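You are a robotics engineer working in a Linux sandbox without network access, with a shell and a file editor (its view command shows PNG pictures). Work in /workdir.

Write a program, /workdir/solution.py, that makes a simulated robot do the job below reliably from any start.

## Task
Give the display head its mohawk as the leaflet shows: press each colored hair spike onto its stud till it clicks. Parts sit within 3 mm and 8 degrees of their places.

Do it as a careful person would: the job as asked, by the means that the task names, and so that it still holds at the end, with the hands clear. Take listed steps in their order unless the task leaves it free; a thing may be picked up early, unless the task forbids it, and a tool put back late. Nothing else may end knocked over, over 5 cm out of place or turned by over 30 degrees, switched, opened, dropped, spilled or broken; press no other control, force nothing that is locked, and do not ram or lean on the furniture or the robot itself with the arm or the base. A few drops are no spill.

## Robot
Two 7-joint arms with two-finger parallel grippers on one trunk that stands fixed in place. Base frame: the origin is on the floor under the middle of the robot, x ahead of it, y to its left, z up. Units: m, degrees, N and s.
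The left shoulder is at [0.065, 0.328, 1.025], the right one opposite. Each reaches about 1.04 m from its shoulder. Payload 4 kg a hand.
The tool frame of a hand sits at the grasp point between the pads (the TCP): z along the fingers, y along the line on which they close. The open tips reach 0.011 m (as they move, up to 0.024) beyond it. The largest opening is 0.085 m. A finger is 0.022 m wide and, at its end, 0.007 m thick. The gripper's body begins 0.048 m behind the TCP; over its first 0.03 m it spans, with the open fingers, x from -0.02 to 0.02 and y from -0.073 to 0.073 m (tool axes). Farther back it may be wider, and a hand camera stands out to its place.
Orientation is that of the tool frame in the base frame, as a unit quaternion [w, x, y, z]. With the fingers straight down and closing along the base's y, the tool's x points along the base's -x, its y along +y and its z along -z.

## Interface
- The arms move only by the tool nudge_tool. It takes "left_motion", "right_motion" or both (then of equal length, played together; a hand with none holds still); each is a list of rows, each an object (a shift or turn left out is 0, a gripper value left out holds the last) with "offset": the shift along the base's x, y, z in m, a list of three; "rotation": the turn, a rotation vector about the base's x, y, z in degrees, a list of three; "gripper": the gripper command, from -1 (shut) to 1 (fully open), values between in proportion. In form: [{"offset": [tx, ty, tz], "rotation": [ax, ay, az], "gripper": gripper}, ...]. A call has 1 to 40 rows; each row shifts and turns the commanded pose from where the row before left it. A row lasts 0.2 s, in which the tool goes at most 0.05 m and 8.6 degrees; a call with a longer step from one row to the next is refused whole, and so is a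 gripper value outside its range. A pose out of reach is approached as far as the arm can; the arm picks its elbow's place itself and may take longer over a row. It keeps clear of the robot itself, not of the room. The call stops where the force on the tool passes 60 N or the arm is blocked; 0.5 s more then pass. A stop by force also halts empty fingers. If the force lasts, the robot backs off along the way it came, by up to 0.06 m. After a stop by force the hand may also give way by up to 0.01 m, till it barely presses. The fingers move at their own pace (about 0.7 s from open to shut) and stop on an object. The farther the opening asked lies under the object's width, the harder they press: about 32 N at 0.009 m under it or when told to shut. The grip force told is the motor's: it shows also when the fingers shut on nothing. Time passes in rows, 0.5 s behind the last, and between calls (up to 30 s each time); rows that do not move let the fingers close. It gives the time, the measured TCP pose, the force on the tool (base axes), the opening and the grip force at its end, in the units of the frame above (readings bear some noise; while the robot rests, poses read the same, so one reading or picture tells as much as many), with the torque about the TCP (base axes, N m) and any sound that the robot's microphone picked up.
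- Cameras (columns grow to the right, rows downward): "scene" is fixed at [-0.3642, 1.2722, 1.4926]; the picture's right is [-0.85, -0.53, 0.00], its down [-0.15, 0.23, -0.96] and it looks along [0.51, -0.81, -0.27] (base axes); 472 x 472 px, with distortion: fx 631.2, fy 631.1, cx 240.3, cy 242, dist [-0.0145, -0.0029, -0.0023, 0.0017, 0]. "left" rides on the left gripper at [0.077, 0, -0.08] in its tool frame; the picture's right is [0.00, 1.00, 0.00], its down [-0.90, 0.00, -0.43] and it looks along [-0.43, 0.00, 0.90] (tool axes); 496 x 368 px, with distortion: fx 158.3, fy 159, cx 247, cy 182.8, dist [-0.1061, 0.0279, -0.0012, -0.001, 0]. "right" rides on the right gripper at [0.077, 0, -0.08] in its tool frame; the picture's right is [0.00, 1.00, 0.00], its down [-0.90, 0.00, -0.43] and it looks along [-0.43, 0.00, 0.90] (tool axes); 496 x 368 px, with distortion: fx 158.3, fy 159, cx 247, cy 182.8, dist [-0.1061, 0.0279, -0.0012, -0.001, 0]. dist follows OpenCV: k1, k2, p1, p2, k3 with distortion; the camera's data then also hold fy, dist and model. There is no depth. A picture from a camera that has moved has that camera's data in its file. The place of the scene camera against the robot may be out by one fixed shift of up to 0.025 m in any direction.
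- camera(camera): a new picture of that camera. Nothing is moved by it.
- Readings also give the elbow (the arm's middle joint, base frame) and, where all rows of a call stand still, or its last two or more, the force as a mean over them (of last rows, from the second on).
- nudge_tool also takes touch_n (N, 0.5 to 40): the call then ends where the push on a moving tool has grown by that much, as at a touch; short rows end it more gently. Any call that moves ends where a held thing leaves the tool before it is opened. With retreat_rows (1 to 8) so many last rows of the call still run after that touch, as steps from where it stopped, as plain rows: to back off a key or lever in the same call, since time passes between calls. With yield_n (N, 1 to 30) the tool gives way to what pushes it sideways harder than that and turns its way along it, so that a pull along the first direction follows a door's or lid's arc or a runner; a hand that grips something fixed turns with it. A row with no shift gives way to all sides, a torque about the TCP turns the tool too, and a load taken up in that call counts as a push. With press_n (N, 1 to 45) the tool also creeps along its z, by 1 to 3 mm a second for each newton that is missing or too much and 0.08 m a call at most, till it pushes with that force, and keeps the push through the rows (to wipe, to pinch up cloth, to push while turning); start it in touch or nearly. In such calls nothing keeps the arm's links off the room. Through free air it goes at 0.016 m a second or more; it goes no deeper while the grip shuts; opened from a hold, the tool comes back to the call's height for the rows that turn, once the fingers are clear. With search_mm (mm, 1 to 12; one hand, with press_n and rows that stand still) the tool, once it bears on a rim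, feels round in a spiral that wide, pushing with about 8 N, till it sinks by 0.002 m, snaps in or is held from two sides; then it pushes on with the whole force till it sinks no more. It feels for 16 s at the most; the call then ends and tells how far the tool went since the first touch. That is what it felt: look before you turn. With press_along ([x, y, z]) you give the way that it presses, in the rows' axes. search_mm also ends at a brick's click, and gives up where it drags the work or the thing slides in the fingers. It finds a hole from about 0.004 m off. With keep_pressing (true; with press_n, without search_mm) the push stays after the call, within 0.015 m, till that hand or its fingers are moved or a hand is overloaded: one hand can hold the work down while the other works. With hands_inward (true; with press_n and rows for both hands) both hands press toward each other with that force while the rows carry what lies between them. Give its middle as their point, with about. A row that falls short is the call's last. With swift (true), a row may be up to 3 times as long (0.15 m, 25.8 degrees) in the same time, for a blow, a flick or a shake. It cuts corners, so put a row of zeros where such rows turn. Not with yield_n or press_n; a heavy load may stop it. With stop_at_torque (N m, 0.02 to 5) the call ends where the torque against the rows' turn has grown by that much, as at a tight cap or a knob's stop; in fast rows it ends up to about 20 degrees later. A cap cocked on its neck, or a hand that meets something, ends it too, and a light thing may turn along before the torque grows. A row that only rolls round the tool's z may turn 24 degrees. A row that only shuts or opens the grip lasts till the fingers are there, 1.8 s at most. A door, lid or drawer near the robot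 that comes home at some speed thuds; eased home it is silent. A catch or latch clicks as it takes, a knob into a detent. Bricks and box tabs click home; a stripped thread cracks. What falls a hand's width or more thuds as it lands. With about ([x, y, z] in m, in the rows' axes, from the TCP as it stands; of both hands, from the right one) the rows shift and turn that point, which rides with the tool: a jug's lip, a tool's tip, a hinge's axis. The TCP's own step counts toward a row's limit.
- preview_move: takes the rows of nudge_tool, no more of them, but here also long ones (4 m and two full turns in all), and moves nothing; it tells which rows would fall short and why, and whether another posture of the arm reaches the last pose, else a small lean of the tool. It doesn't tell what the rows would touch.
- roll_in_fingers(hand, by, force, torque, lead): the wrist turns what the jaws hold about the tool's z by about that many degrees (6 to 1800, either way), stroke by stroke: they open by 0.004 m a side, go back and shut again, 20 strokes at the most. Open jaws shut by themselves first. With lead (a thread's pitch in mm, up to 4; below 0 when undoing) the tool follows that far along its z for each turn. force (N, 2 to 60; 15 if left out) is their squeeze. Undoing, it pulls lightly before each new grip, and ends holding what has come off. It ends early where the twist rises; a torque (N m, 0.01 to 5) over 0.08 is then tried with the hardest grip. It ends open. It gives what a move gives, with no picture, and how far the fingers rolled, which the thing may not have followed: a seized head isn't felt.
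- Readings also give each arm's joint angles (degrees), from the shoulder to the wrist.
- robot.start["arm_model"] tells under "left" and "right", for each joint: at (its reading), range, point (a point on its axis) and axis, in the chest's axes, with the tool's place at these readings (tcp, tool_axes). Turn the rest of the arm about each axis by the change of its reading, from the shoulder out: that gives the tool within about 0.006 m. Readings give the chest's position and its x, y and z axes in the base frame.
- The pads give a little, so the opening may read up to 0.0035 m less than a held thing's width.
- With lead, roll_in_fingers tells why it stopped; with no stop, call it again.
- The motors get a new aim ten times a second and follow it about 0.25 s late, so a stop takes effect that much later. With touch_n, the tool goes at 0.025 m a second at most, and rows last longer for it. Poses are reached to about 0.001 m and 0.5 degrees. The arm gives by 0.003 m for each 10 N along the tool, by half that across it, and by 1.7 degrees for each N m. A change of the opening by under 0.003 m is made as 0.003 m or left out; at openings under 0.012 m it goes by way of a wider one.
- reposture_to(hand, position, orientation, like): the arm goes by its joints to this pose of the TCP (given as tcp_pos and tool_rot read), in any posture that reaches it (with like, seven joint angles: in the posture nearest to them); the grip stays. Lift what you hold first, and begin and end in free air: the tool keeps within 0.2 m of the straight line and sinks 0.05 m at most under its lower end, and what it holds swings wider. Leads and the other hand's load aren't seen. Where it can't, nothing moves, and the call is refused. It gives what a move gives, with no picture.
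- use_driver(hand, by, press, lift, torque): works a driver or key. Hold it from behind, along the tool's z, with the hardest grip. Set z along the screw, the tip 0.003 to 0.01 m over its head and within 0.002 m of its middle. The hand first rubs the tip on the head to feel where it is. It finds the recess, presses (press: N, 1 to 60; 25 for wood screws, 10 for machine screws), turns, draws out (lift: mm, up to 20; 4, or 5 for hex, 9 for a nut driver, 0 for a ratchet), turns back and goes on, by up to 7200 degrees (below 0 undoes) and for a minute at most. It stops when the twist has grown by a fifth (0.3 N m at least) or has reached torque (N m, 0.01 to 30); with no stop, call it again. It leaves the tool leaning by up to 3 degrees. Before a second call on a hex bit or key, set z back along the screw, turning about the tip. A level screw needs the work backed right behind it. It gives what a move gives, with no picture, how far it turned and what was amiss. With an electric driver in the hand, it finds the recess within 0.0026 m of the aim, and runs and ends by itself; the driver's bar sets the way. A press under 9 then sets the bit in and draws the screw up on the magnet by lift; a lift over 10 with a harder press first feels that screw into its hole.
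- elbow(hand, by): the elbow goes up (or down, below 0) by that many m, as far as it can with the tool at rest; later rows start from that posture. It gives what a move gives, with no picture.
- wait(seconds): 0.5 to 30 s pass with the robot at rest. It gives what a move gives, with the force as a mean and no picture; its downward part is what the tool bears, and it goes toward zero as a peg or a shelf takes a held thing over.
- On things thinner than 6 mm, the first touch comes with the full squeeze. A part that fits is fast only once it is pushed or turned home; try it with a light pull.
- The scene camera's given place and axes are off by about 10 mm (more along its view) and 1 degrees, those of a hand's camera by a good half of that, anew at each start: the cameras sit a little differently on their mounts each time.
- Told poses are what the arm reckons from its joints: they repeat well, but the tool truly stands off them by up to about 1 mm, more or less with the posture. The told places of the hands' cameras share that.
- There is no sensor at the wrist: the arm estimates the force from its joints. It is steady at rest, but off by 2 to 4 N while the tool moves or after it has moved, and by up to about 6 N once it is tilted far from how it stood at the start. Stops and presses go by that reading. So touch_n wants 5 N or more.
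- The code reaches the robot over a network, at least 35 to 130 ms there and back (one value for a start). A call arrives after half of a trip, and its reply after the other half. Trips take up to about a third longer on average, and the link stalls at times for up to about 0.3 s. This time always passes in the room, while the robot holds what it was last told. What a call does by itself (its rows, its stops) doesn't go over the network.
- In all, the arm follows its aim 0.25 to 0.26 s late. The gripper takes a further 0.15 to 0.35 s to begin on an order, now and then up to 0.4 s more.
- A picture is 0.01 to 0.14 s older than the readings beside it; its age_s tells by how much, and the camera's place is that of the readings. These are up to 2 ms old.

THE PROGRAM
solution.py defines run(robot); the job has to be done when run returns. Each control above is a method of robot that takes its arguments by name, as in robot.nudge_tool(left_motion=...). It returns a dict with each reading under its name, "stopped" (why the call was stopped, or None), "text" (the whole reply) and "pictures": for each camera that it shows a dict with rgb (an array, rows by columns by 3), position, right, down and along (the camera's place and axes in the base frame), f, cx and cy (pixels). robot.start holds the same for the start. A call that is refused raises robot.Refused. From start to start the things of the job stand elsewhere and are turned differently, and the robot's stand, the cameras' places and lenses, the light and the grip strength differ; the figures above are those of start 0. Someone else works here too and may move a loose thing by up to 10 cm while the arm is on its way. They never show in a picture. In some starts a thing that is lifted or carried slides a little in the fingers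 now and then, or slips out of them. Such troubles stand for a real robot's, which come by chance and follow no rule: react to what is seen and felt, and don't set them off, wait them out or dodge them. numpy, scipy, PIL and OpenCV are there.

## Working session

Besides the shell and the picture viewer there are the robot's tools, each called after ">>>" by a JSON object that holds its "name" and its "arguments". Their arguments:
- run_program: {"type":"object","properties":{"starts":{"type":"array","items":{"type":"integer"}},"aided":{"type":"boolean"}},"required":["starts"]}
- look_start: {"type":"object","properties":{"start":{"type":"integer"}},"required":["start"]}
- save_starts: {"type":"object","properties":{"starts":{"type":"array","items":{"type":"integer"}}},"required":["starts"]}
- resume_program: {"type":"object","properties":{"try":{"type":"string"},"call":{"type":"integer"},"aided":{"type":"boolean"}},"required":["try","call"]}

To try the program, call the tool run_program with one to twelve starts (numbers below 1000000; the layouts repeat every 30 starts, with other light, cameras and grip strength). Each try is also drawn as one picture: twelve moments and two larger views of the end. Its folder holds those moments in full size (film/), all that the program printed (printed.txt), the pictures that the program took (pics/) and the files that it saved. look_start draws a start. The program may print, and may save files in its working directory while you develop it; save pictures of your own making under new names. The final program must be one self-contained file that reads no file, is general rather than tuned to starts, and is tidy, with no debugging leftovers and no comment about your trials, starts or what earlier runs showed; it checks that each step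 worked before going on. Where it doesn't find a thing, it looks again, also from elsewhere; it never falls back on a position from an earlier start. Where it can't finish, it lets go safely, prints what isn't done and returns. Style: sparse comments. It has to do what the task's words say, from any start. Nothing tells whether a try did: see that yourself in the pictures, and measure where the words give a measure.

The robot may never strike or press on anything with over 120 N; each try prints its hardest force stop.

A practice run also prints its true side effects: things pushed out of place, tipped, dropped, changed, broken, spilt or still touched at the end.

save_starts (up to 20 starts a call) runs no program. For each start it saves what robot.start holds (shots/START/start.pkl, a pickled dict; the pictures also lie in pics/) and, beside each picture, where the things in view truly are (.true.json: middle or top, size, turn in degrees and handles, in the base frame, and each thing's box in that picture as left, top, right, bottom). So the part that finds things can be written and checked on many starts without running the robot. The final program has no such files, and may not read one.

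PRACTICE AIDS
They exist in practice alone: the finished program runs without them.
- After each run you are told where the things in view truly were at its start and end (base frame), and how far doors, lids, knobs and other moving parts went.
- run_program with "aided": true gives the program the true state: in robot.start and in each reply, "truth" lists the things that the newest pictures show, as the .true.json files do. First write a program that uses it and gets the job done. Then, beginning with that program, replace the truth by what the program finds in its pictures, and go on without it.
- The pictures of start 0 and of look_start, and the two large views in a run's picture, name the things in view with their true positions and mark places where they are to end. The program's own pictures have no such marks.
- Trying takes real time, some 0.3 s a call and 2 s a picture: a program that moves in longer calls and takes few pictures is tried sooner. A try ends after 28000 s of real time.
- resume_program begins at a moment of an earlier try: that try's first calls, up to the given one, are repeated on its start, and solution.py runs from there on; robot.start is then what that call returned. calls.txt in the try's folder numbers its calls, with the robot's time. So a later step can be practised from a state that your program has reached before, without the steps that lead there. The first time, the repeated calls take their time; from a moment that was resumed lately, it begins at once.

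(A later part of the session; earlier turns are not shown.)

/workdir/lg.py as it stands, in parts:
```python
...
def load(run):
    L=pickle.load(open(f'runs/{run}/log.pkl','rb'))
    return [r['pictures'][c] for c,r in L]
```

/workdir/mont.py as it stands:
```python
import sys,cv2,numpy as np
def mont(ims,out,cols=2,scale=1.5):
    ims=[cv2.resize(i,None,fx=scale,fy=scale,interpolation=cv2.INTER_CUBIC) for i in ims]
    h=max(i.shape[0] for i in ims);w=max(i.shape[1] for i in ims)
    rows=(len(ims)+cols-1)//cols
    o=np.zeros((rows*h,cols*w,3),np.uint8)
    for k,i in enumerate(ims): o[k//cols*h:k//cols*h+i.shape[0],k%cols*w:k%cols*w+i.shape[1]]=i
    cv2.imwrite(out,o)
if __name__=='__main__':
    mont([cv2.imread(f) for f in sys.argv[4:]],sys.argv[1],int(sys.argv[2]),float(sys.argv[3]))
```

View /workdir/start0/pics/000_scene.png

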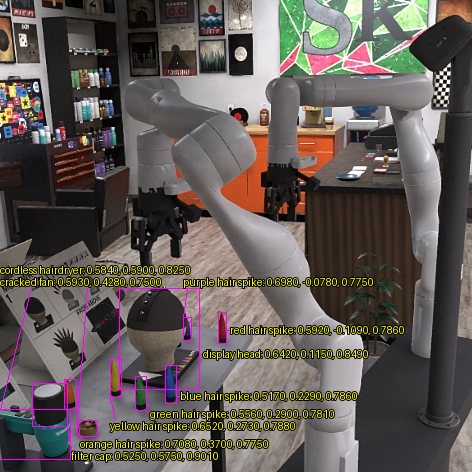

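```bash
cd /workdir && cat tab.py && python tab.py | head -70; ls shots/12 shots/12/pics runs/005_start12 runs/005_start12/pics | head -60; cat shots/12/pics/*scene.true.json | head -c 2500
```

```text
import pickle,json,glob,numpy as np,cv2
for s in list(range(32))+[60]:
    T={}
    for f in glob.glob(f'shots/{s}/pics/*.true.json'):
        for t in json.load(open(f))['things']: T[t['name']]=t
    if not T: continue
    st=pickle.load(open(f'shots/{s}/start.pkl','rb'))
    h=T['display head']
    print(s,'head',h['centre'],h['size'],h['yaw'],h['foot_top_z'],'L',st['left_tcp_pos'],'R',st['right_tcp_pos'],'scene',st['pictures']['scene']['position'],st['pictures']['scene']['rgb'].shape,st['pictures']['left']['f'],st['pictures']['left']['rgb'].shape)
    a=np.radians(h['yaw']);R=np.array([[np.cos(a),np.sin(a)],[-np.sin(a),np.cos(a)]])
    print('    ',' '.join(f"{n.split()[0]}:{np.round(R@(np.array(t['centre'][:2])-h['centre'][:2])*1000).astype(int).tolist()}h{int(t['size'][2]*1000)}" for n,t in sorted(T.items()) if n!='display head'))
0 head [0.642, 0.115, 0.849] [0.2, 0.15, 0.218] -76.0 [0.74, 0.958] L [0.4188, 0.3483, 1.1439] R [0.37, -0.0697, 1.1328] scene [-0.3642  1.2722  1.4926] (472, 472, 3) 158.3 (368, 496, 3)
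     blue:[-141, -94]h92 cordless:[-475, 59]h147 cracked:[-316, 28]h20 filter:[-475, -2]h58 green:[-191, -41]h82 orange:[-231, 126]h70 pink:[145, 13]h82 purple:[201, 8]h70 red:[205, -103]h92 yellow:[-151, 48]h96
1 head [0.637, -0.162, 0.849] [0.2, 0.15, 0.218] -101.0 [0.74, 0.958] L [0.4556, 0.0593, 1.1654] R [0.383, -0.2553, 1.1445] scene [0.1204 1.2754 1.591 ] (472, 472, 3) 158.3 (368, 496, 3)
     blue:[-140, -82]h92 filter:[-475, -4]h58 green:[-235, -56]h82 orange:[-225, 35]h70 pink:[155, -115]h82 purple:[141, -40]h70 red:[229, 16]h92 yellow:[-145, 46]h96
2 head [0.658, 0.12, 0.849] [0.2, 0.15, 0.218] -76.0 [0.74, 0.958] L [0.3751, 0.2658, 1.1772] R [0.469, -0.5726, 1.0911] scene [-0.4955  0.2326  1.6943] (472, 472, 3) 158.3 (368, 496, 3)
     blue:[-193, -65]h92 filter:[-476, 2]h58 green:[-132, -83]h82 orange:[-225, 21]h70 pink:[159, -47]h82 purple:[157, 36]h70 red:[233, 7]h92 yellow:[-157, 29]h96
3 head [0.656, 0.094, 0.849] [0.2, 0.15, 0.218] -78.0 [0.74, 0.958] L [0.4202, 0.344, 1.1749] R [0.4404, -0.1325, 1.1055] scene [-0.4429  1.2533  1.4567] (472, 472, 3) 158.3 (368, 496, 3)
     blue:[-165, -20]h92 cordless:[-475, 61]h147 filter:[-475, 0]h58 green:[-144, 108]h82 orange:[-211, 63]h70 pink:[131, -125]h82 purple:[148, -20]h70 red:[245, 8]h92 yellow:[-135, 33]h96
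4 head [0.651, -0.07, 0.849] [0.2, 0.15, 0.218] -94.0 [0.74, 0.958] L [0.3619, 0.103, 1.1803] R [0.3984, -0.2299, 1.1718] scene [0.2495 0.8863 1.6314] (472, 472, 3) 158.3 (368, 496, 3)
     blue:[-94, -135]h92 green:[-228, -76]h82 orange:[-163, -20]h70 pink:[118, -117]h82 purple:[157, 112]h70 red:[211, 42]h92 yellow:[-146, 55]h96
5 head [0.653, -0.189, 0.849] [0.2, 0.15, 0.218] -103.0 [0.74, 0.958] L [0.5401, 0.0638, 1.1173] R [0.3926, -0.2396, 1.1148] scene [-2.1338  1.5665  2.3002] (472, 472, 3) 158.3 (368, 496, 3)
     blue:[-129, -120]h92 cordless:[-476, 60]h147 cracked:[-316, 29]h20 filter:[-475, -1]h58 green:[-231, -9]h82 orange:[-241, 83]h70 pink:[152, -45]h82 purple:[184, 13]h70 red:[220, 65]h92 yellow:[-164, 26]h96
6 head [0.641, -0.152, 0.849] [0.2, 0.15, 0.218] -99.0 [0.74, 0.958] L [0.4543, 0.0705, 1.0957] R [0.4262, -0.3378, 1.0936] scene [0.3797 0.8514 1.5848] (472, 472, 3) 158.3 (368, 496, 3)
     blue:[-163, -68]h92 cracked:[-315, 27]h20 filter:[-475, -3]h58 green:[-120, -126]h82 orange:[-241, -63]h70 pink:[145, -44]h82 purple:[158, 23]h70 red:[231, -91]h92 yellow:[-164, 119]h96
7 head [0.665, 0.114, 0.849] [0.2, 0.15, 0.218] -77.0 [0.74, 0.958] L [0.4047, 0.3631, 1.1591] R [0.374, -0.0393, 1.1159] scene [0.0756 1.0028 1.6068] (472, 472, 3) 158.3 (368, 496, 3)
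     blue:[-88, -107]h92 cordless:[-474, 61]h147 filter:[-474, 1]h58 green:[-239, -97]h82 orange:[-215, 71]h70 pink:[14, -126]h82 purple:[142, 69]h70 red:[215, 74]h92 yellow:[-189, -73]h96
8 head [0.669, 0.102, 0.849] [0.2, 0.15, 0.218] -78.0 [0.74, 0.958] L [0.3941, 0.2375, 1.1057] R [0.4527, -0.0789, 1.1042] scene [-0.1038  0.8947  1.3723] (472, 472, 3) 158.3 (368, 496, 3)
     blue:[-191, -75]h92 filter:[-475, -3]h58 green:[-146, -104]h82 orange:[-188, 133]h70 pink:[206, 1]h82 purple:[156, 138]h70 red:[214, -62]h92 yellow:[-153, 56]h96
9 head [0.664, 0.081, 0.849] [0.2, 0.15, 0.218] -80.0 [0.74, 0.958] L [0.382, 0.2557, 1.1614] R [0.45, -0.0917, 1.077] scene [-0.4129  0.3205  1.6182] (472, 472, 3) 158.3 (368, 496, 3)
     blue:[-178, -79]h92 filter:[-475, 5]h58 green:[-138, 88]h82 orange:[-210, 8]h70 pink:[137, -99]h82 purple:[169, 47]h70 red:[157, -10]h92 yellow:[-159, -3]h96
10 head [0.654, 0.094, 0.849] [0.2, 0.15, 0.218] -77.0 [0.74, 0.958] L [0.4753, 0.2646, 1.0912] R [0.3702, -0.0635, 1.1751] scene [0.0183 0.1436 2.2808] (472, 472, 3) 158.3 (368, 496, 3)
     blue:[-27, -130]h92 cordless:[-475, 63]h147 cracked:[-315, 32]h20 filter:[-475, 3]h58 green:[-140, -84]h82 orange:[-161, -38]h70 pink:[152, -38]h82 purple:[140, 149]h70 red:[164, -121]h92 yellow:[-143, 23]h96
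11 head [0.627, -0.209, 0.849] [0.2, 0.15, 0.218] -104.0 [0.74, 0.958] L [0.454, 0.0699, 1.1] R [0.429, -0.3349, 1.0953] scene [0.0811 0.8858 1.4435] (472, 472, 3) 158.3 (368, 496, 3)
     blue:[-153, -122]h92 cordless:[-475, 61]h147 cracked:[-316, 30]h20 filter:[-475, 0]h58 green:[-248, -5]h82 orange:[-197, 88]h70 pink:[75, -119]h82 purple:[163, 83]h70 red:[229, -93]h92 yellow:[-167, -10]h96
12 head [0.653, -0.022, 0.849] [0.2, 0.15, 0.218] -89.0 [0.74, 0.958] L [0.4111, 0.2058, 1.1141] R [0.4413, -0.129, 1.0848] scene [-1.0663  0.4932  1.5272] (472, 472, 3) 158.3 (368, 496, 3)
     blue:[-56, -121]h92 filter:[-475, 3]h58 green:[-258, 7]h82 orange:[-228, 98]h70 pink:[145, -62]h82 purple:[171, 12]h70 red:[201, -132]h92 yellow:[-162, 10]h96
13 head [0.66, 0.079, 0.849] [0.2, 0.15, 0.218] -79.0 [0.74, 0.958] L [0.4114, 0.2051, 1.1424] R [0.4439, -0.1201, 1.0841] scene [-1.4062  1.9099  1.7882] (472, 472, 3) 158.3 (368, 496, 3)
     blue:[-166, 27]h92 filter:[-475, 0]h58 green:[-216, -9]h82 orange:[-252, 70]h70 pink:[193, 10]h82 purple:[152, -22]h70 red:[221, -98]h92 yellow:[-102, 118]h96
14 head [0.654, -0.047, 0.849] [0.2, 0.15, 0.218] -89.0 [0.74, 0.958] L [0.3533, 0.1283, 1.1575] R [0.3997, -0.2287, 1.1838] scene [0.1006 0.5621 1.3892] (472, 472, 3) 158.3 (368, 496, 3)
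     blue:[-155, -92]h92 green:[-233, -34]h82 orange:[-200, 28]h70 pink:[208, -26]h82 purple:[153, 46]h70 red:[167, -131]h92 yellow:[-146, 17]h96
15 head [0.644, -0.2, 0.849] [0.2, 0.15, 0.218] -103.0 [0.74, 0.958] L [0.3651, 0.0909, 1.1366] R [0.3713, -0.2719, 1.1444] scene [-0.2161  2.1727  2.3269] (472, 472, 3) 158.3 (368, 496, 3)
     blue:[-179, -62]h92 green:[-213, -109]h82 orange:[-206, 39]h70 pink:[51, -129]h82 purple:[179, -30]h70 red:[199, -136]h92 yellow:[-151, 29]h96
16 head [0.652, -0.023, 0.849] [0.2, 0.15, 0.218] -88.0 [0.74, 0.958] L [0.3494, 0.1393, 1.1551] R [0.3496, -0.136, 1.1673] scene [-0.675   0.2579  1.3176] (472, 472, 3) 158.3 (368, 496, 3)
     blue:[-138, -38]h92 green:[-153, -101]h82 orange:[-199, -14]h70 pink:[171, -72]h82 purple:[167, 56]h70 red:[231, 31]h92 yellow:[-93, 112]h96
17 head [0.638, -0.112, 0.849] [0.2, 0.15, 0.218] -95.0 [0.74, 0.958] L [0.3625, 0.1007, 1.149] R [0.3291, -0.1824, 1.1851] scene [-0.3569  0.1366  2.2027] (472, 472, 3) 158.3 (368, 496, 3)
     blue:[-55, -136]h92 green:[-159, -78]h82 orange:[-227, -2]h70 pink:[189, 9]h82 purple:[194, -56]h70 red:[242, 64]h92 yellow:[-155, 20]h96
18 head [0.656, -0.035, 0.849] [0.2, 0.15, 0.218] -88.0 [0.74, 0.958] L [0.4374, 0.1429, 1.1024] R [0.4388, -0.1376, 1.0951] scene [-1.2791  0.5384  2.1495] (472, 472, 3) 158.3 (368, 496, 3)
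     blue:[-162, -108]h92 cracked:[-315, 32]h20 filter:[-475, 4]h58 green:[-246, -19]h82 orange:[-189, -41]h70 pink:[195, -71]h82 purple:[159, 12]h70 red:[129, -119]h92 yellow:[-157, 71]h96
19 head [0.662, -0.155, 0.849] [0.2, 0.15, 0.218] -100.0 [0.74, 0.958] L [0.3702, 0.0661, 1.1511] R [0.4131, -0.202, 1.1031] scene [0.0175 1.629  2.155 ] (472, 472, 3) 158.3 (368, 496, 3)
     blue:[-78, -130]h92 green:[-231, -130]h82 orange:[-113, 133]h70 pink:[67, -123]h82 purple:[152, -71]h70 red:[95, 127]h92 yellow:[-173, 98]h96
20 head [0.651, -0.178, 0.849] [0.2, 0.15, 0.218] -101.0 [0.74, 0.958] L [0.4557, 0.0615, 1.1372] R [0.4376, -0.3221, 1.0874] scene [-0.3972  1.6969  1.604 ] (472, 472, 3) 158.3 (368, 496, 3)
     blue:[-166, 66]h92 filter:[-475, -1]h58 green:[-217, 4]h82 orange:[-139, -9]h70 pink:[59, -131]h82 purple:[183, -36]h70 red:[201, -80]h92 yellow:[-163, 127]h96
21 head [0.644, -0.077, 0.849] [0.2, 0.15, 0.218] -93.0 [0.74, 0.958] L [0.3633, 0.0977, 1.1641] R [0.4678, -0.2768, 1.0903] scene [-0.2054  1.0714  2.1637] (472, 472, 3) 158.3 (368, 496, 3)
     blue:[-148, -107]h92 green:[-205, 101]h82 orange:[-233, -66]h70 pink:[147, 10]h82 red:[120, -131]h92 yellow:[-157, 92]h96
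22 head [0.657, -0.011, 0.849] [0.2, 0.15, 0.218] -87.0 [0.74, 0.958] L [0.5057, 0.3315, 1.0815] R [0.3564, -0.1179, 1.1751] scene [-2.2207  0.6646  1.5004] (472, 472, 3) 158.3 (368, 496, 3)
     blue:[-39, -112]h92 cordless:[-474, 65]h147 cracked:[-315, 33]h20 filter:[-474, 4]h58 green:[-246, -35]h82 orange:[-139, 7]h70 pink:[85, -108]h82 purple:[143, -21]h70 red:[208, 87]h92 yellow:[-168, 83]h96
23 head [0.662, 0.088, 0.849] [0.2, 0.15, 0.218] -80.0 [0.74, 0.958] L [0.4184, 0.3466, 1.1131] R [0.4679, -0.5752, 1.0948] scene [-1.3102  1.9841  1.9283] (472, 472, 3) 158.3 (368, 496, 3)
     blue:[-137, -61]h92 cordless:[-476, 59]h147 cracked:[-316, 27]h20 filter:[-476, -2]h58 green:[-242, -2]h82 orange:[-237, 69]h70 pink:[145, -109]h82 purple:[137, -2]h70 red:[220, 92]h92 yellow:[-165, 54]h96
24 head [0.654, 0.047, 0.849] [0.2, 0.15, 0.218] -82.0 [0.74, 0.958] L [0.3801, 0.2579, 1.1263] R [0.4362, -0.1449, 1.1165] scene [-0.7669  1.595   1.679 ] (472, 472, 3) 158.3 (368, 496, 3)
     blue:[-92, -135]h92 filter:[-476, -1]h58 green:[-255, -21]h82 orange:[-202, 15]h70 pink:[159, -112]h82 purple:[151, 63]h70 red:[155, -3]h92 yellow:[-138, 7]h96
25 head [0.647, -0.146, 0.849] [0.2, 0.15, 0.218] -100.0 [0.74, 0.958] L [0.4467, 0.1088, 1.0814] R [0.3737, -0.2688, 1.1592] scene [-0.5021  0.4398  1.4593] (472, 472, 3) 158.3 (368, 496, 3)
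     blue:[-135, -75]h92 cordless:[-476, 60]h147 cracked:[-316, 29]h20 filter:[-475, -1]h58 green:[-117, -130]h82 orange:[-212, 121]h70 pink:[81, -124]h82 purple:[166, 3]h70 red:[214, -57]h92 yellow:[-145, 41]h96
26 head [0.639, -0.138, 0.849] [0.2, 0.15, 0.218] -100.0 [0.74, 0.958] L [0.4517, 0.087, 1.1109] R [0.3689, -0.2743, 1.1396] scene [-0.2696  1.282   1.4611] (472, 472, 3) 158.3 (368, 496, 3)
     blue:[-106, -121]h92 filter:[-475, 3]h58 green:[-218, 9]h82 orange:[-231, 87]h70 pink:[168, -24]h82 purple:[163, 92]h70 red:[161, -133]h92 yellow:[-59, 127]h96
27 head [0.645, -0.107, 0.849] [0.2, 0.15, 0.218] -97.0 [0.74, 0.958] L [0.4427, 0.1256, 1.0956] R [0.3382, -0.1648, 1.172] scene [-0.3201  2.3748  1.6896] (472, 472, 3) 158.3 (368, 496, 3)
     blue:[-195, -63]h92 cracked:[-315, 33]h20 filter:[-475, 4]h58 green:[-154, -121]h82 orange:[-243, 30]h70 pink:[147, -10]h82 purple:[85, 112]h70 red:[185, 102]h92 yellow:[-155, -9]h96
28 head [0.657, -0.15, 0.849] [0.2, 0.15, 0.218] -98.0 [0.74, 0.958] L [0.4558, 0.0604, 1.1286] R [0.3926, -0.2391, 1.1411] scene [0.2209 0.2633 2.2061] (472, 472, 3) 158.3 (368, 496, 3)
     blue:[-171, -22]h92 filter:[-475, 0]h58 green:[-154, 36]h82 orange:[-263, -14]h70 pink:[204, -35]h82 purple:[159, 18]h70 red:[230, 58]h92 yellow:[-194, -69]h96
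29 head [0.655, 0.099, 0.849] [0.2, 0.15, 0.218] -79.0 [0.74, 0.958] L [0.3676, 0.278, 1.1629] R [0.3737, -0.0448, 1.1304] scene [-0.9157 -3.5717  1.4853] (472, 472, 3) 158.3 (368, 496, 3)
     blue:[-90, -126]h92 filter:[-475, -1]h58 green:[-202, -87]h82 orange:[-178, -35]h70 pink:[165, -71]h82 purple:[148, 54]h70 red:[143, -137]h92 yellow:[-160, 14]h96
30 head [0.642, 0.115, 0.849] [0.2, 0.15, 0.218] -76.0 [0.74, 0.958] L [0.388, 0.2465, 1.142] R [0.4507, -0.0899, 1.1017] scene [-0.6074  0.2096  1.4847] (472, 472, 3) 158.3 (368, 496, 3)
     blue:[-141, -94]h92 filter:[-475, -2]h58 green:[-191, -41]h82 orange:[-231, 126]h70 pink:[145, 13]h82 purple:[201, 8]h70 red:[205, -103]h92 yellow:[-151, 48]h96
31 head [0.637, -0.162, 0.849] [0.2, 0.15, 0.218] -101.0 [0.74, 0.958] L [0.3696, 0.0683, 1.176] R [0.3697, -0.2736, 1.1502] scene [-1.7677 -3.0753  1.329 ] (472, 472, 3) 158.3 (368, 496, 3)
     blue:[-140, -82]h92 green:[-235, -56]h82 orange:[-225, 35]h70 pink:[155, -115]h82 purple:[141, -40]h70 red:[229, 16]h92 yellow:[-145, 46]h96
60 head [0.642, 0.115, 0.849] [0.2, 0.15, 0.218] -76.0 [0.74, 0.958] L [0.4579, 0.3585, 1.1205] R [0.4737, -0.5639, 1.0563] scene [0.0096 0.2911 2.2092] (472, 472, 3) 158.3 (368, 496, 3)
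     blue:[-141, -94]h92 cordless:[-475, 59]h147 cracked:[-316, 28]h20 filter:[-475, -2]h58 green:[-191, -41]h82 orange:[-231, 126]h70 pink:[145, 13]h82 purple:[201, 8]h70 red:[205, -103]h92 yellow:[-151, 48]h96
runs/005_start12:
calls.txt
film
film.png
log.pkl
pics
printed.txt
solution.py

runs/005_start12/pics:
000_left.json
000_left.png
000_right.json
000_right.png
000_scene.json
000_scene.png
003_right.json
003_right.png
006_right.json
006_right.png
008_right.json
008_right.png
010_right.json
010_right.png
012_right.json
012_right.png
015_right.json
015_right.png
017_right.json
017_right.png
019_right.json
019_right.png
022_right.json
022_right.png
024_right.json
024_right.png
026_right.json
026_right.png
028_right.json
028_right.png
031_right.json
031_right.png
033_right.json
033_right.png
035_right.json
035_right.png
037_right.json
037_right.png
040_right.json
040_right.png
042_right.json
042_right.png
044_right.json
044_right.png

shots/12:
pics
start.pkl

shots/12/pics:
{"time_s": 0.0, "things": [{"name": "display head", "centre": [0.653, -0.022, 0.849], "size": [0.2, 0.15, 0.218], "yaw": -89.0, "tilt": 0, "foot_top_z": [0.74, 0.958], "box": [88, 265, 133, 314]}, {"name": "purple hair spike", "centre": [0.668, -0.193, 0.775], "size": [0.024, 0.024, 0.07], "yaw": -79.0, "tilt": 0, "foot_top_z": [0.74, 0.81]}, {"name": "green hair spike", "centre": [0.655, 0.236, 0.781], "size": [0.024, 0.024, 0.082], "yaw": -99.0, "tilt": 0, "foot_top_z": [0.74, 0.822]}, {"name": "red hair spike", "centre": [0.525, -0.225, 0.786], "size": [0.024, 0.024, 0.092], "yaw": -62.0, "tilt": 0, "foot_top_z": [0.74, 0.832], "box": [152, 285, 156, 300]}, {"name": "yellow hair spike", "centre": [0.66, 0.14, 0.788], "size": [0.024, 0.024, 0.096], "yaw": -90.0, "tilt": 0, "foot_top_z": [0.74, 0.836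], "box": [75, 295, 82, 313]}, {"name": "blue hair spike", "centre": [0.531, 0.032, 0.786], "size": [0.024, 0.024, 0.092], "yaw": -75.0, "tilt": 0, "foot_top_z": [0.74, 0.832], "box": [105, 299, 111, 315]}, {"name": "pink hair spike", "centre": [0.594, -0.168, 0.781], "size": [0.024, 0.024, 0.082], "yaw": -72.0, "tilt": 0, "foot_top_z": [0.74, 0.822], "box": [137, 286, 142, 300]}, {"name": "orange hair spike", "centre": [0.747, 0.208, 0.775], "size": [0.024, 0.024, 0.07], "yaw": -100.0, "tilt": 0, "foot_top_z": [0.74, 0.81]}, {"name": "filter cap", "centre": [0.648, 0.453, 0.901], "size": [0.058, 0.058, 0.058], "yaw": -89.0, "tilt": 0, "foot_top_z": [0.872, 0.93], "box": [-4, 295, 11, 312]}]}
```

```bash
cd /workdir && python mont.py tmp/a.png 4 0.8 $(ls runs/005_start12/pics/*right.png | head -16); python mont.py tmp/b.png 3 1.0 $(ls runs/008_start12/pics/*.png runs/011_start12/pics/*.png| grep -v scene | head -12); ls runs/008_start12/pics runs/011_start12/pics; cat solution.py | tail -30
```

```text
runs/008_start12/pics:
032_right.json
032_right.png
033_left.json
033_left.png
036_right.json
036_right.png
037_left.json
037_left.png
043_left.json
043_left.png
046_left.json
046_left.png
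051_left.json
051_left.png
052_right.json
052_right.png
055_right.json
055_right.png
057_right.json
057_right.png
058_left.json
058_left.png

runs/011_start12/pics:
000_left.json
000_left.png
000_right.json
000_right.png
000_scene.json
000_scene.png
005_right.json
005_right.png
007_right.json
007_right.png
009_right.json
009_right.png
012_right.json
012_right.png
014_right.json
014_right.png
017_right.json
017_right.png
        out = np.cos(swivel)[:, None] * above + np.sin(swivel)[:, None] * np.cross(n, above)
        cos = np.clip((d * d + self.upper ** 2 - self.fore ** 2) / (2 * d * self.upper), -1, 1)
        upper = cos[:, None] * n + np.sqrt(1 - cos * cos)[:, None] * out
        hinge = np.cross(out, n)
        bend = np.arccos(np.clip((d * d - self.upper ** 2 - self.fore ** 2) / (2 * self.upper * self.fore), -1, 1))
        frame = np.stack([np.cross(hinge, upper), hinge, upper], 2)
        rest = (frame @ turn([0, 1, 0], bend)).transpose(0, 2, 1) @ R @ self.rot.T
        q = np.c_[zyz(frame, 1), bend, zyz(rest, wrist)] * self.signs
        return self.track(q, p, R)

    def margin(self, q):
        return np.minimum(q - self.limits[:, 0], self.limits[:, 1] - q).min(1)
def run(robot):
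    b=Bot(robot); A={h:Arm(robot.start,h) for h in ('left','right')}
    P=np.array([0.45,0.12,1.06])
    Rz=lambda a:Rot.from_euler('z',a,degrees=True)
    repost(b,A['left'],'left',P,Rz(0)*DOWN)
    b.move('left',P,DOWN,grip=gcmd(0.023),tail=4)
    R=grasp(UP,[0,-1,0],64.5,False)
    cam=lambda y,z:P+[0,y,z]-R.apply([0.077,0,-0.08])
    repost(b,A['right'],'right',cam(-0.24,0.05),R); b.snap('right')
    b.move('right',cam(-0.22,0.06),R); b.snap('right')
    b.move('left',P,Rz(90)*DOWN); b.snap('right')
    b.move('left',P,Rz(90)*DOWN,grip=1,tail=4); b.snap('right')
    b.move('right',cam(-0.26,0.0),R); b.snap('right')
    b.move('left',P,Rz(90)*DOWN,grip=gcmd(0.023),tail=4)
    b.move('right',cam(-0.12,-0.03),grasp(UP,[0,-1,0],64.5,False)) if 0 else None
    R=grasp(UP,[0,-1,0],90,False)
    b.move('right',cam(-0.14,-0.03),R); b.snap('right')
    b.save()
```

View /workdir/tmp/a.png

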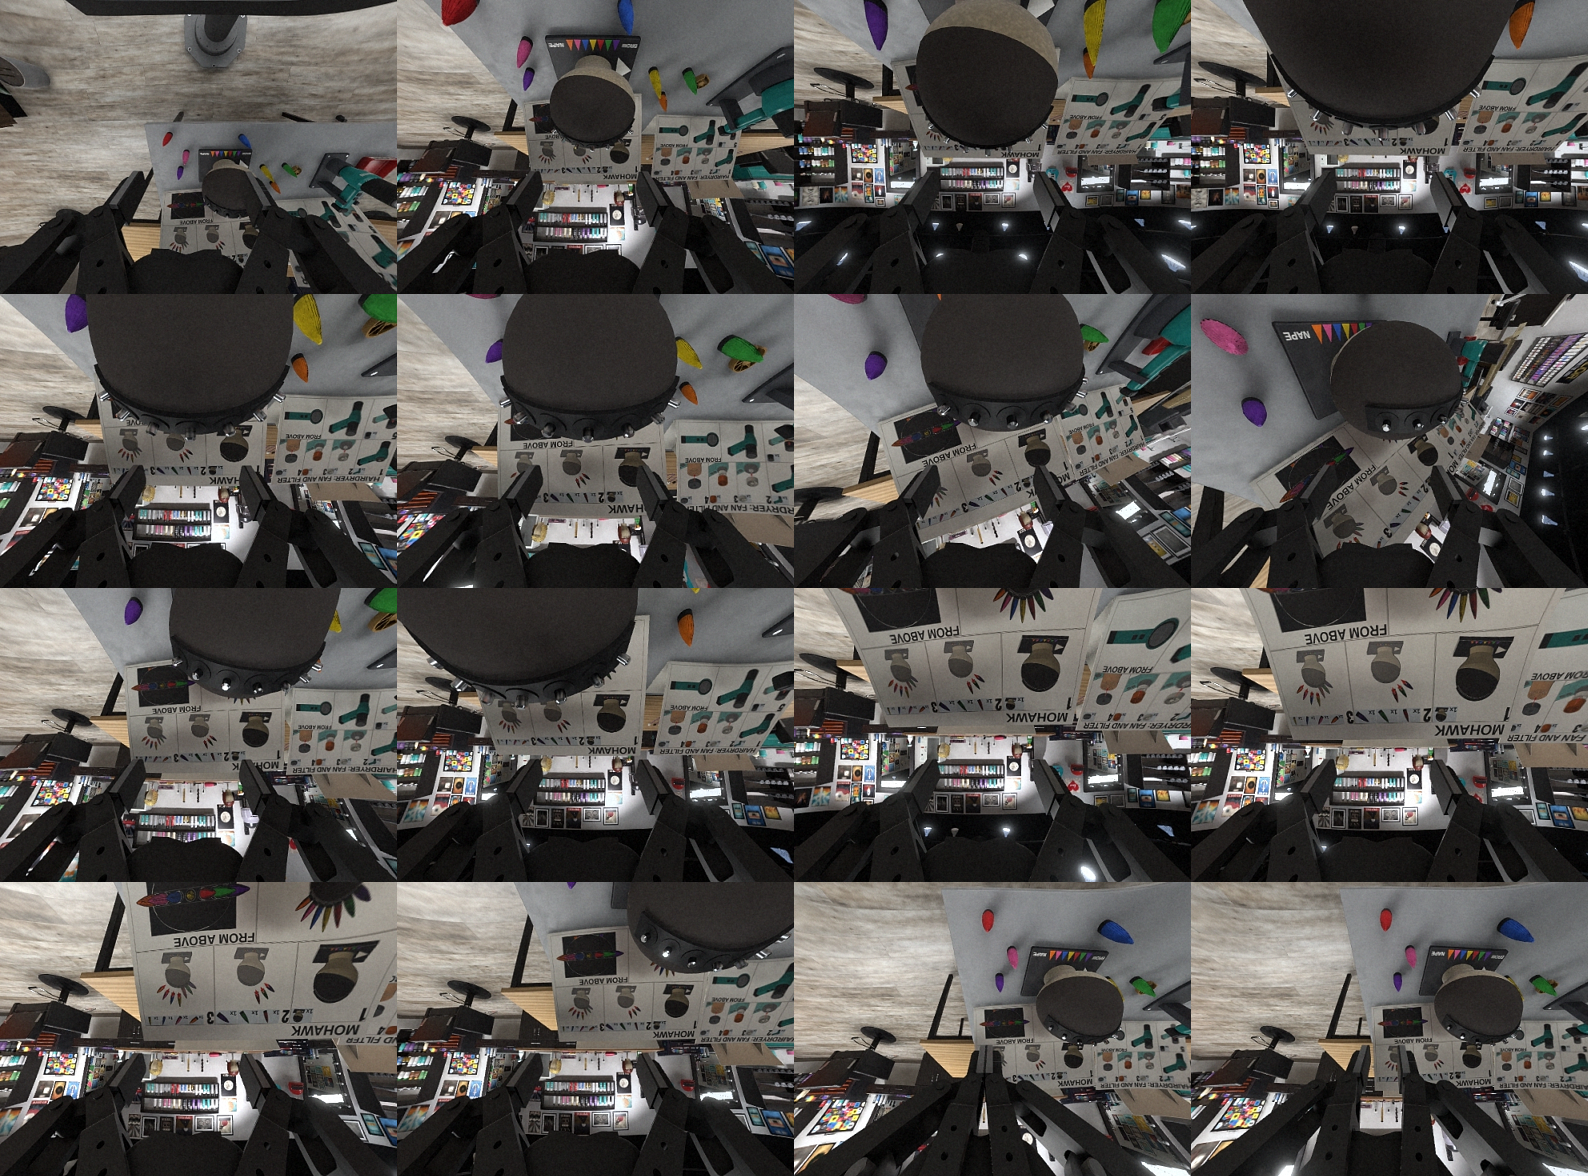

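View /workdir/tmp/b.png

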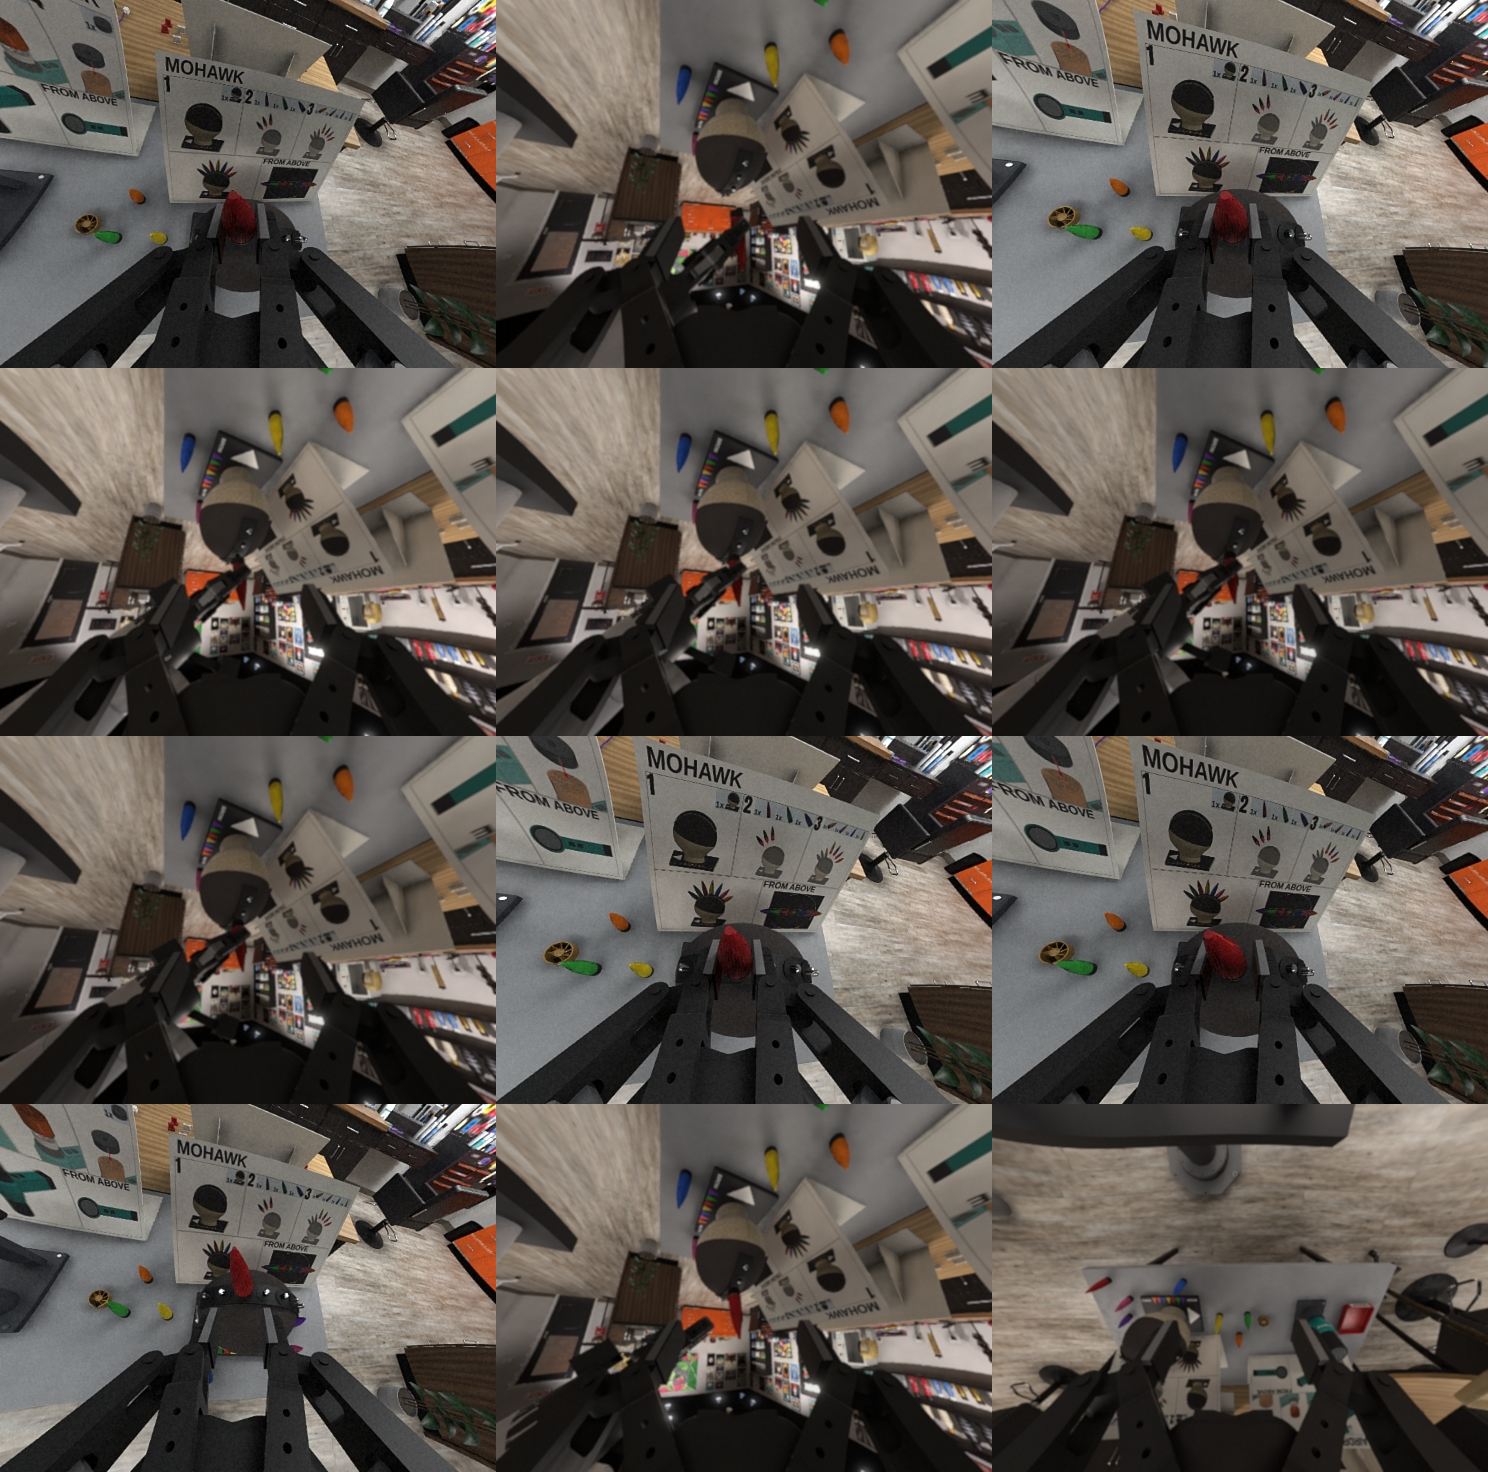

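```bash
cd /workdir && python - <<'E'
import pickle,numpy as np
for s in (0,5,12,23):
    st=pickle.load(open(f'shots/{s}/start.pkl','rb'))
    print(st['arm_model']['left']['range'], st['chest position'], st['chest axes'], st['left_joint angles'], st['right_joint angles'])
print(st.keys())
E
cat runs/009_start12/solution.py | sed -n '/^def run/,$p'; cat runs/009_start12/printed.txt | cut -c1-260 | tail -40
```

```text
[[-175.0, 175.0], [-126.0, 126.0], [-175.0, 175.0], [2.0, 145.0], [-175.0, 175.0], [-117.0, 117.0], [-175.0, 175.0]] [0.0, -0.0002, 1.0248] [[1.0, -0.0003, 0.0], [0.0003, 1.0, 0.0], [0.0, 0.0, 1.0]] [115.7, -32.0, 77.3, 83.8, 32.0, 101.7, 146.6] [38.7, 12.5, -1.5, 76.3, 0.3, 91.2, 139.7]
[[-175.0, 175.0], [-126.0, 126.0], [-175.0, 175.0], [2.0, 145.0], [-175.0, 175.0], [-117.0, 117.0], [-175.0, 175.0]] [-0.0001, 0.0001, 1.0247] [[1.0, 0.0, 0.0], [0.0, 1.0, 0.0], [0.0, 0.0, 1.0]] [23.9, 35.3, -12.2, 44.8, 7.0, 100.3, 147.1] [-45.7, 18.3, -81.5, 87.9, 18.1, 89.3, 144.4]
[[-175.0, 175.0], [-126.0, 126.0], [-175.0, 175.0], [2.0, 145.0], [-175.0, 175.0], [-117.0, 117.0], [-175.0, 175.0]] [-0.0, 0.0, 1.0247] [[1.0, 0.0, 0.0], [0.0, 1.0, 0.0], [0.0, 0.0, 1.0]] [-8.8, 10.4, -34.6, 84.4, 6.0, 87.0, 154.3] [6.1, 19.2, -31.2, 79.0, 9.9, 84.6, 143.2]
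[[-175.0, 175.0], [-126.0, 126.0], [-175.0, 175.0], [2.0, 145.0], [-175.0, 175.0], [-117.0, 117.0], [-175.0, 175.0]] [-0.0001, 0.0, 1.025] [[1.0, -0.0003, 0.0], [0.0003, 1.0, 0.0], [0.0, 0.0, 1.0]] [115.3, -33.5, 77.8, 89.3, 33.0, 97.2, 144.9] [-10.0, 24.1, 35.0, 70.2, -13.6, 89.6, -137.3]
dict_keys(['stopped', 'text', 'time', 'left_tcp_pos', 'left_tool_rot', 'left_ft_force', 'left_wrist_torque', 'left_grip_width', 'left_gripper_force', 'left_joint angles', 'left_elbow', 'right_tcp_pos', 'right_tool_rot', 'right_ft_force', 'right_wrist_torque', 'right_grip_width', 'right_gripper_force', 'right_joint angles', 'right_elbow', 'chest position', 'chest axes', 'pictures', 'arm_model'])
def run(robot):
    b=Bot(robot); st=robot.start
    c=np.array([0.653,-0.022,0.74])
    H=Rot.from_euler('z',1,degrees=True)
    W=lambda x,y,z:c+H.apply([x,y,z])
    R0=grasp(UP,[-0.6,-0.8,0],50,True); z=R0.apply([0,0,1.])
    foot=R0.inv().apply(-UP*0.032+z*0.010)
    a=np.radians(16); ax=H.apply([0,np.sin(a),np.cos(a)]); seat=W(0,0,0.1225)+0.1*ax
    R=grasp(ax,H.apply([-1,0,0]),50,True); z=R.apply([0,0,1.])
    g=seat-R.apply(foot)
    def say(tag):
        b.say('right',g,R,tag=tag)
        print('    F along',np.dot(b.st['right_ft_force'],ax),'h',np.dot(b.pose('right')[0]-g,ax)*1000,b.st['right_wrist_torque'],[k for k in b.st if not k.startswith(('left_','right_'))])
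    say('start')
    for f in (8,12,16,20,25,30,35):
        b.rows('right',[{}]*8,press_n=f,press_along=(-ax).tolist()); say(f'press{f}')
        if 'click' in b.st['text']: break
    print(b.st['text'])
    b.rows('right',[{}]*3); say('rest')
    for i in range(5):
        b.rows('right',[dict(offset=(ax*0.0015).tolist()),{},{}]); say('pull')
    b.snap('right')
    b.rows('right',[dict(gripper=gcmd(0.03))]); say('open')
    b.move('right',g-z*0.08,R); b.snap('right');b.snap('left')
    b.save()
    F along 28.899038903423715 h -1.2162223484990975 [-0.15, -0.09, -0.25] ['stopped', 'text', 'time', "right joints allow a turn about the tool's z of", 'chest position', 'chest axes', 'truth', 'pictures']
press35 right t 55.7 err [-0.97 -0.02 -1.37] [ 0.47 -1.84  0.77] F [-6.9, 3.8, 35.2] w 0.0228 28.8 None [87.2, 61.7, 81.6, 88.0, -40.6, 32.5, -6.4] []
    F along 34.91686681432163 h -1.3123485180929186 [-0.16, -0.1, -0.29] ['stopped', 'text', 'time', "right joints allow a turn about the tool's z of", 'chest position', 'chest axes', 'truth', 'pictures']
time: 55.7
left_tcp_pos: [0.5885, 0.1666, 1.0504]
left_tool_rot: [0.326, 0.485, 0.786, -0.202]
left_ft_force: [-0.1, 1.7, 0.9]
left_mean force: [0.0, 1.71, 0.87]
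left_wrist_torque: [-0.16, 0.04, -0.24]
left_grip_width: 0.0852
left_gripper_force: 0.1
left_joint angles: [-5.2, 21.7, -1.1, 96.2, 127.7, -55.3, 96.2]
left_elbow: [0.2139, 0.3499, 1.4159]
right_tcp_pos: [0.6437, 0.016, 0.9942]
right_tool_rot: [0.117, 0.89, 0.069, 0.435]
right_ft_force: [-6.9, 3.8, 35.2]
right_mean force: [-6.6, 3.92, 34.25]
right_wrist_torque: [-0.16, -0.1, -0.29]
right_grip_width: 0.0228
right_gripper_force: 28.8
right_joint angles: [87.2, 61.7, 81.6, 88.0, -40.6, 32.5, -6.4]
right_elbow: [0.0891, 0.0431, 1.2192]
right joints allow a turn about the tool's z of: [190.0, -260.0]
chest position: [-0.0009, 0.0002, 1.0248]
chest axes: [[1.0, 0.0, 0.001], [0.0, 1.0, -0.0001], [-0.001, 0.0001, 1.0]]
rest right t 56.9 err [-0.97 -0.02 -1.37] [ 0.53 -1.96  0.69] F [-7.0, 3.6, 35.2] w 0.0228 28.9 None [87.2, 61.7, 81.6, 88.1, -40.6, 32.5, -6.4] []
    F along 34.862228792855404 h -1.3123485180929186 [-0.15, -0.11, -0.27] ['stopped', 'text', 'time', "right joints allow a turn about the tool's z of", 'chest position', 'chest axes', 'truth', 'pictures']
pull right t 58.1 err [-0.97 -0.02 -1.47] [ 0.47 -1.84  0.77] F [-6.3, 3.9, 32.5] w 0.0228 28.5 None [87.2, 61.7, 81.6, 88.1, -40.5, 32.5, -6.4] []
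    F along 32.34613345168162 h -1.40847468768674 [-0.12, -0.16, -0.28] ['stopped', 'text', 'time', "right joints allow a turn about the tool's z of", 'chest position', 'chest axes', 'truth', 'pictures']
pull right t 59.3 err [-0.97 -0.12 -1.47] [ 0.47 -1.84  0.77] F [-6.0, 4.1, 31.3] w 0.0228 29.3 None [87.2, 61.7, 81.5, 88.0, -40.5, 32.5, -6.4] []
    F along 31.24629533098926 h -1.436034225178003 [-0.11, -0.17, -0.28] ['stopped', 'text', 'time', "right joints allow a turn about the tool's z of", 'chest position', 'chest axes', 'truth', 'pictures']
pull right t 60.5 err [-0.97 -0.12 -1.47] [ 0.36 -1.75  0.71] F [-5.5, 4.3, 29.9] w 0.0228 28.5 None [87.2, 61.6, 81.5, 88.0, -40.5, 32.6, -6.4] []
    F along 29.953242764076627 h -1.436034225178003 [-0.11, -0.17, -0.28] ['stopped', 'text', 'time', "right joints allow a turn about the tool's z of", 'chest position', 'chest axes', 'truth', 'pictures']
pull right t 61.6 err [-0.87 -0.02 -1.47] [ 0.47 -1.59  0.74] F [-5.0, 3.1, 27.4] w 0.0228 28.8 None [87.1, 61.6, 81.6, 87.8, -40.4, 32.9, -6.5] []
    F along 27.216968806754167 h -1.4089557412030416 [-0.09, -0.17, -0.24] ['stopped', 'text', 'time', "right joints allow a turn about the tool's z of", 'chest position', 'chest axes', 'truth', 'pictures']
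pull right t 62.8 err [-0.87 -0.02 -1.37] [ 0.46 -1.49  0.73] F [-4.6, 3.2, 26.2] w 0.0228 29.1 None [87.1, 61.6, 81.5, 87.7, -40.3, 33.0, -6.5] []
    F along 26.089090095054242 h -1.3128295716092204 [-0.07, -0.17, -0.24] ['stopped', 'text', 'time', "right joints allow a turn about the tool's z of", 'chest position', 'chest axes', 'truth', 'pictures']
open right t 64.8 err [-0.47 -0.72 -1.77] [ 0.37 -1.6   0.69] F [0.4, 1.4, 0.1] w 0.03 0.0 None [87.1, 61.5, 81.5, 87.9, -40.1, 32.8, -6.6] []
    F along 0.48003548040630556 h -1.8921752264885523 [0.06, -0.01, -0.25] ['stopped', 'text', 'time', "right joints allow a turn about the tool's z of", 'chest position', 'chest axes', 'truth', 'pictures']
 right t 66.0 err [ -0.05  -3.52 -16.7 ] [-0.09  1.8  -0.5 ] F [1.1, 0.5, 0.7] w 0.03 0.1 None [94.8, 58.3, 87.1, 88.0, -34.7, 42.9, -10.3] []
```

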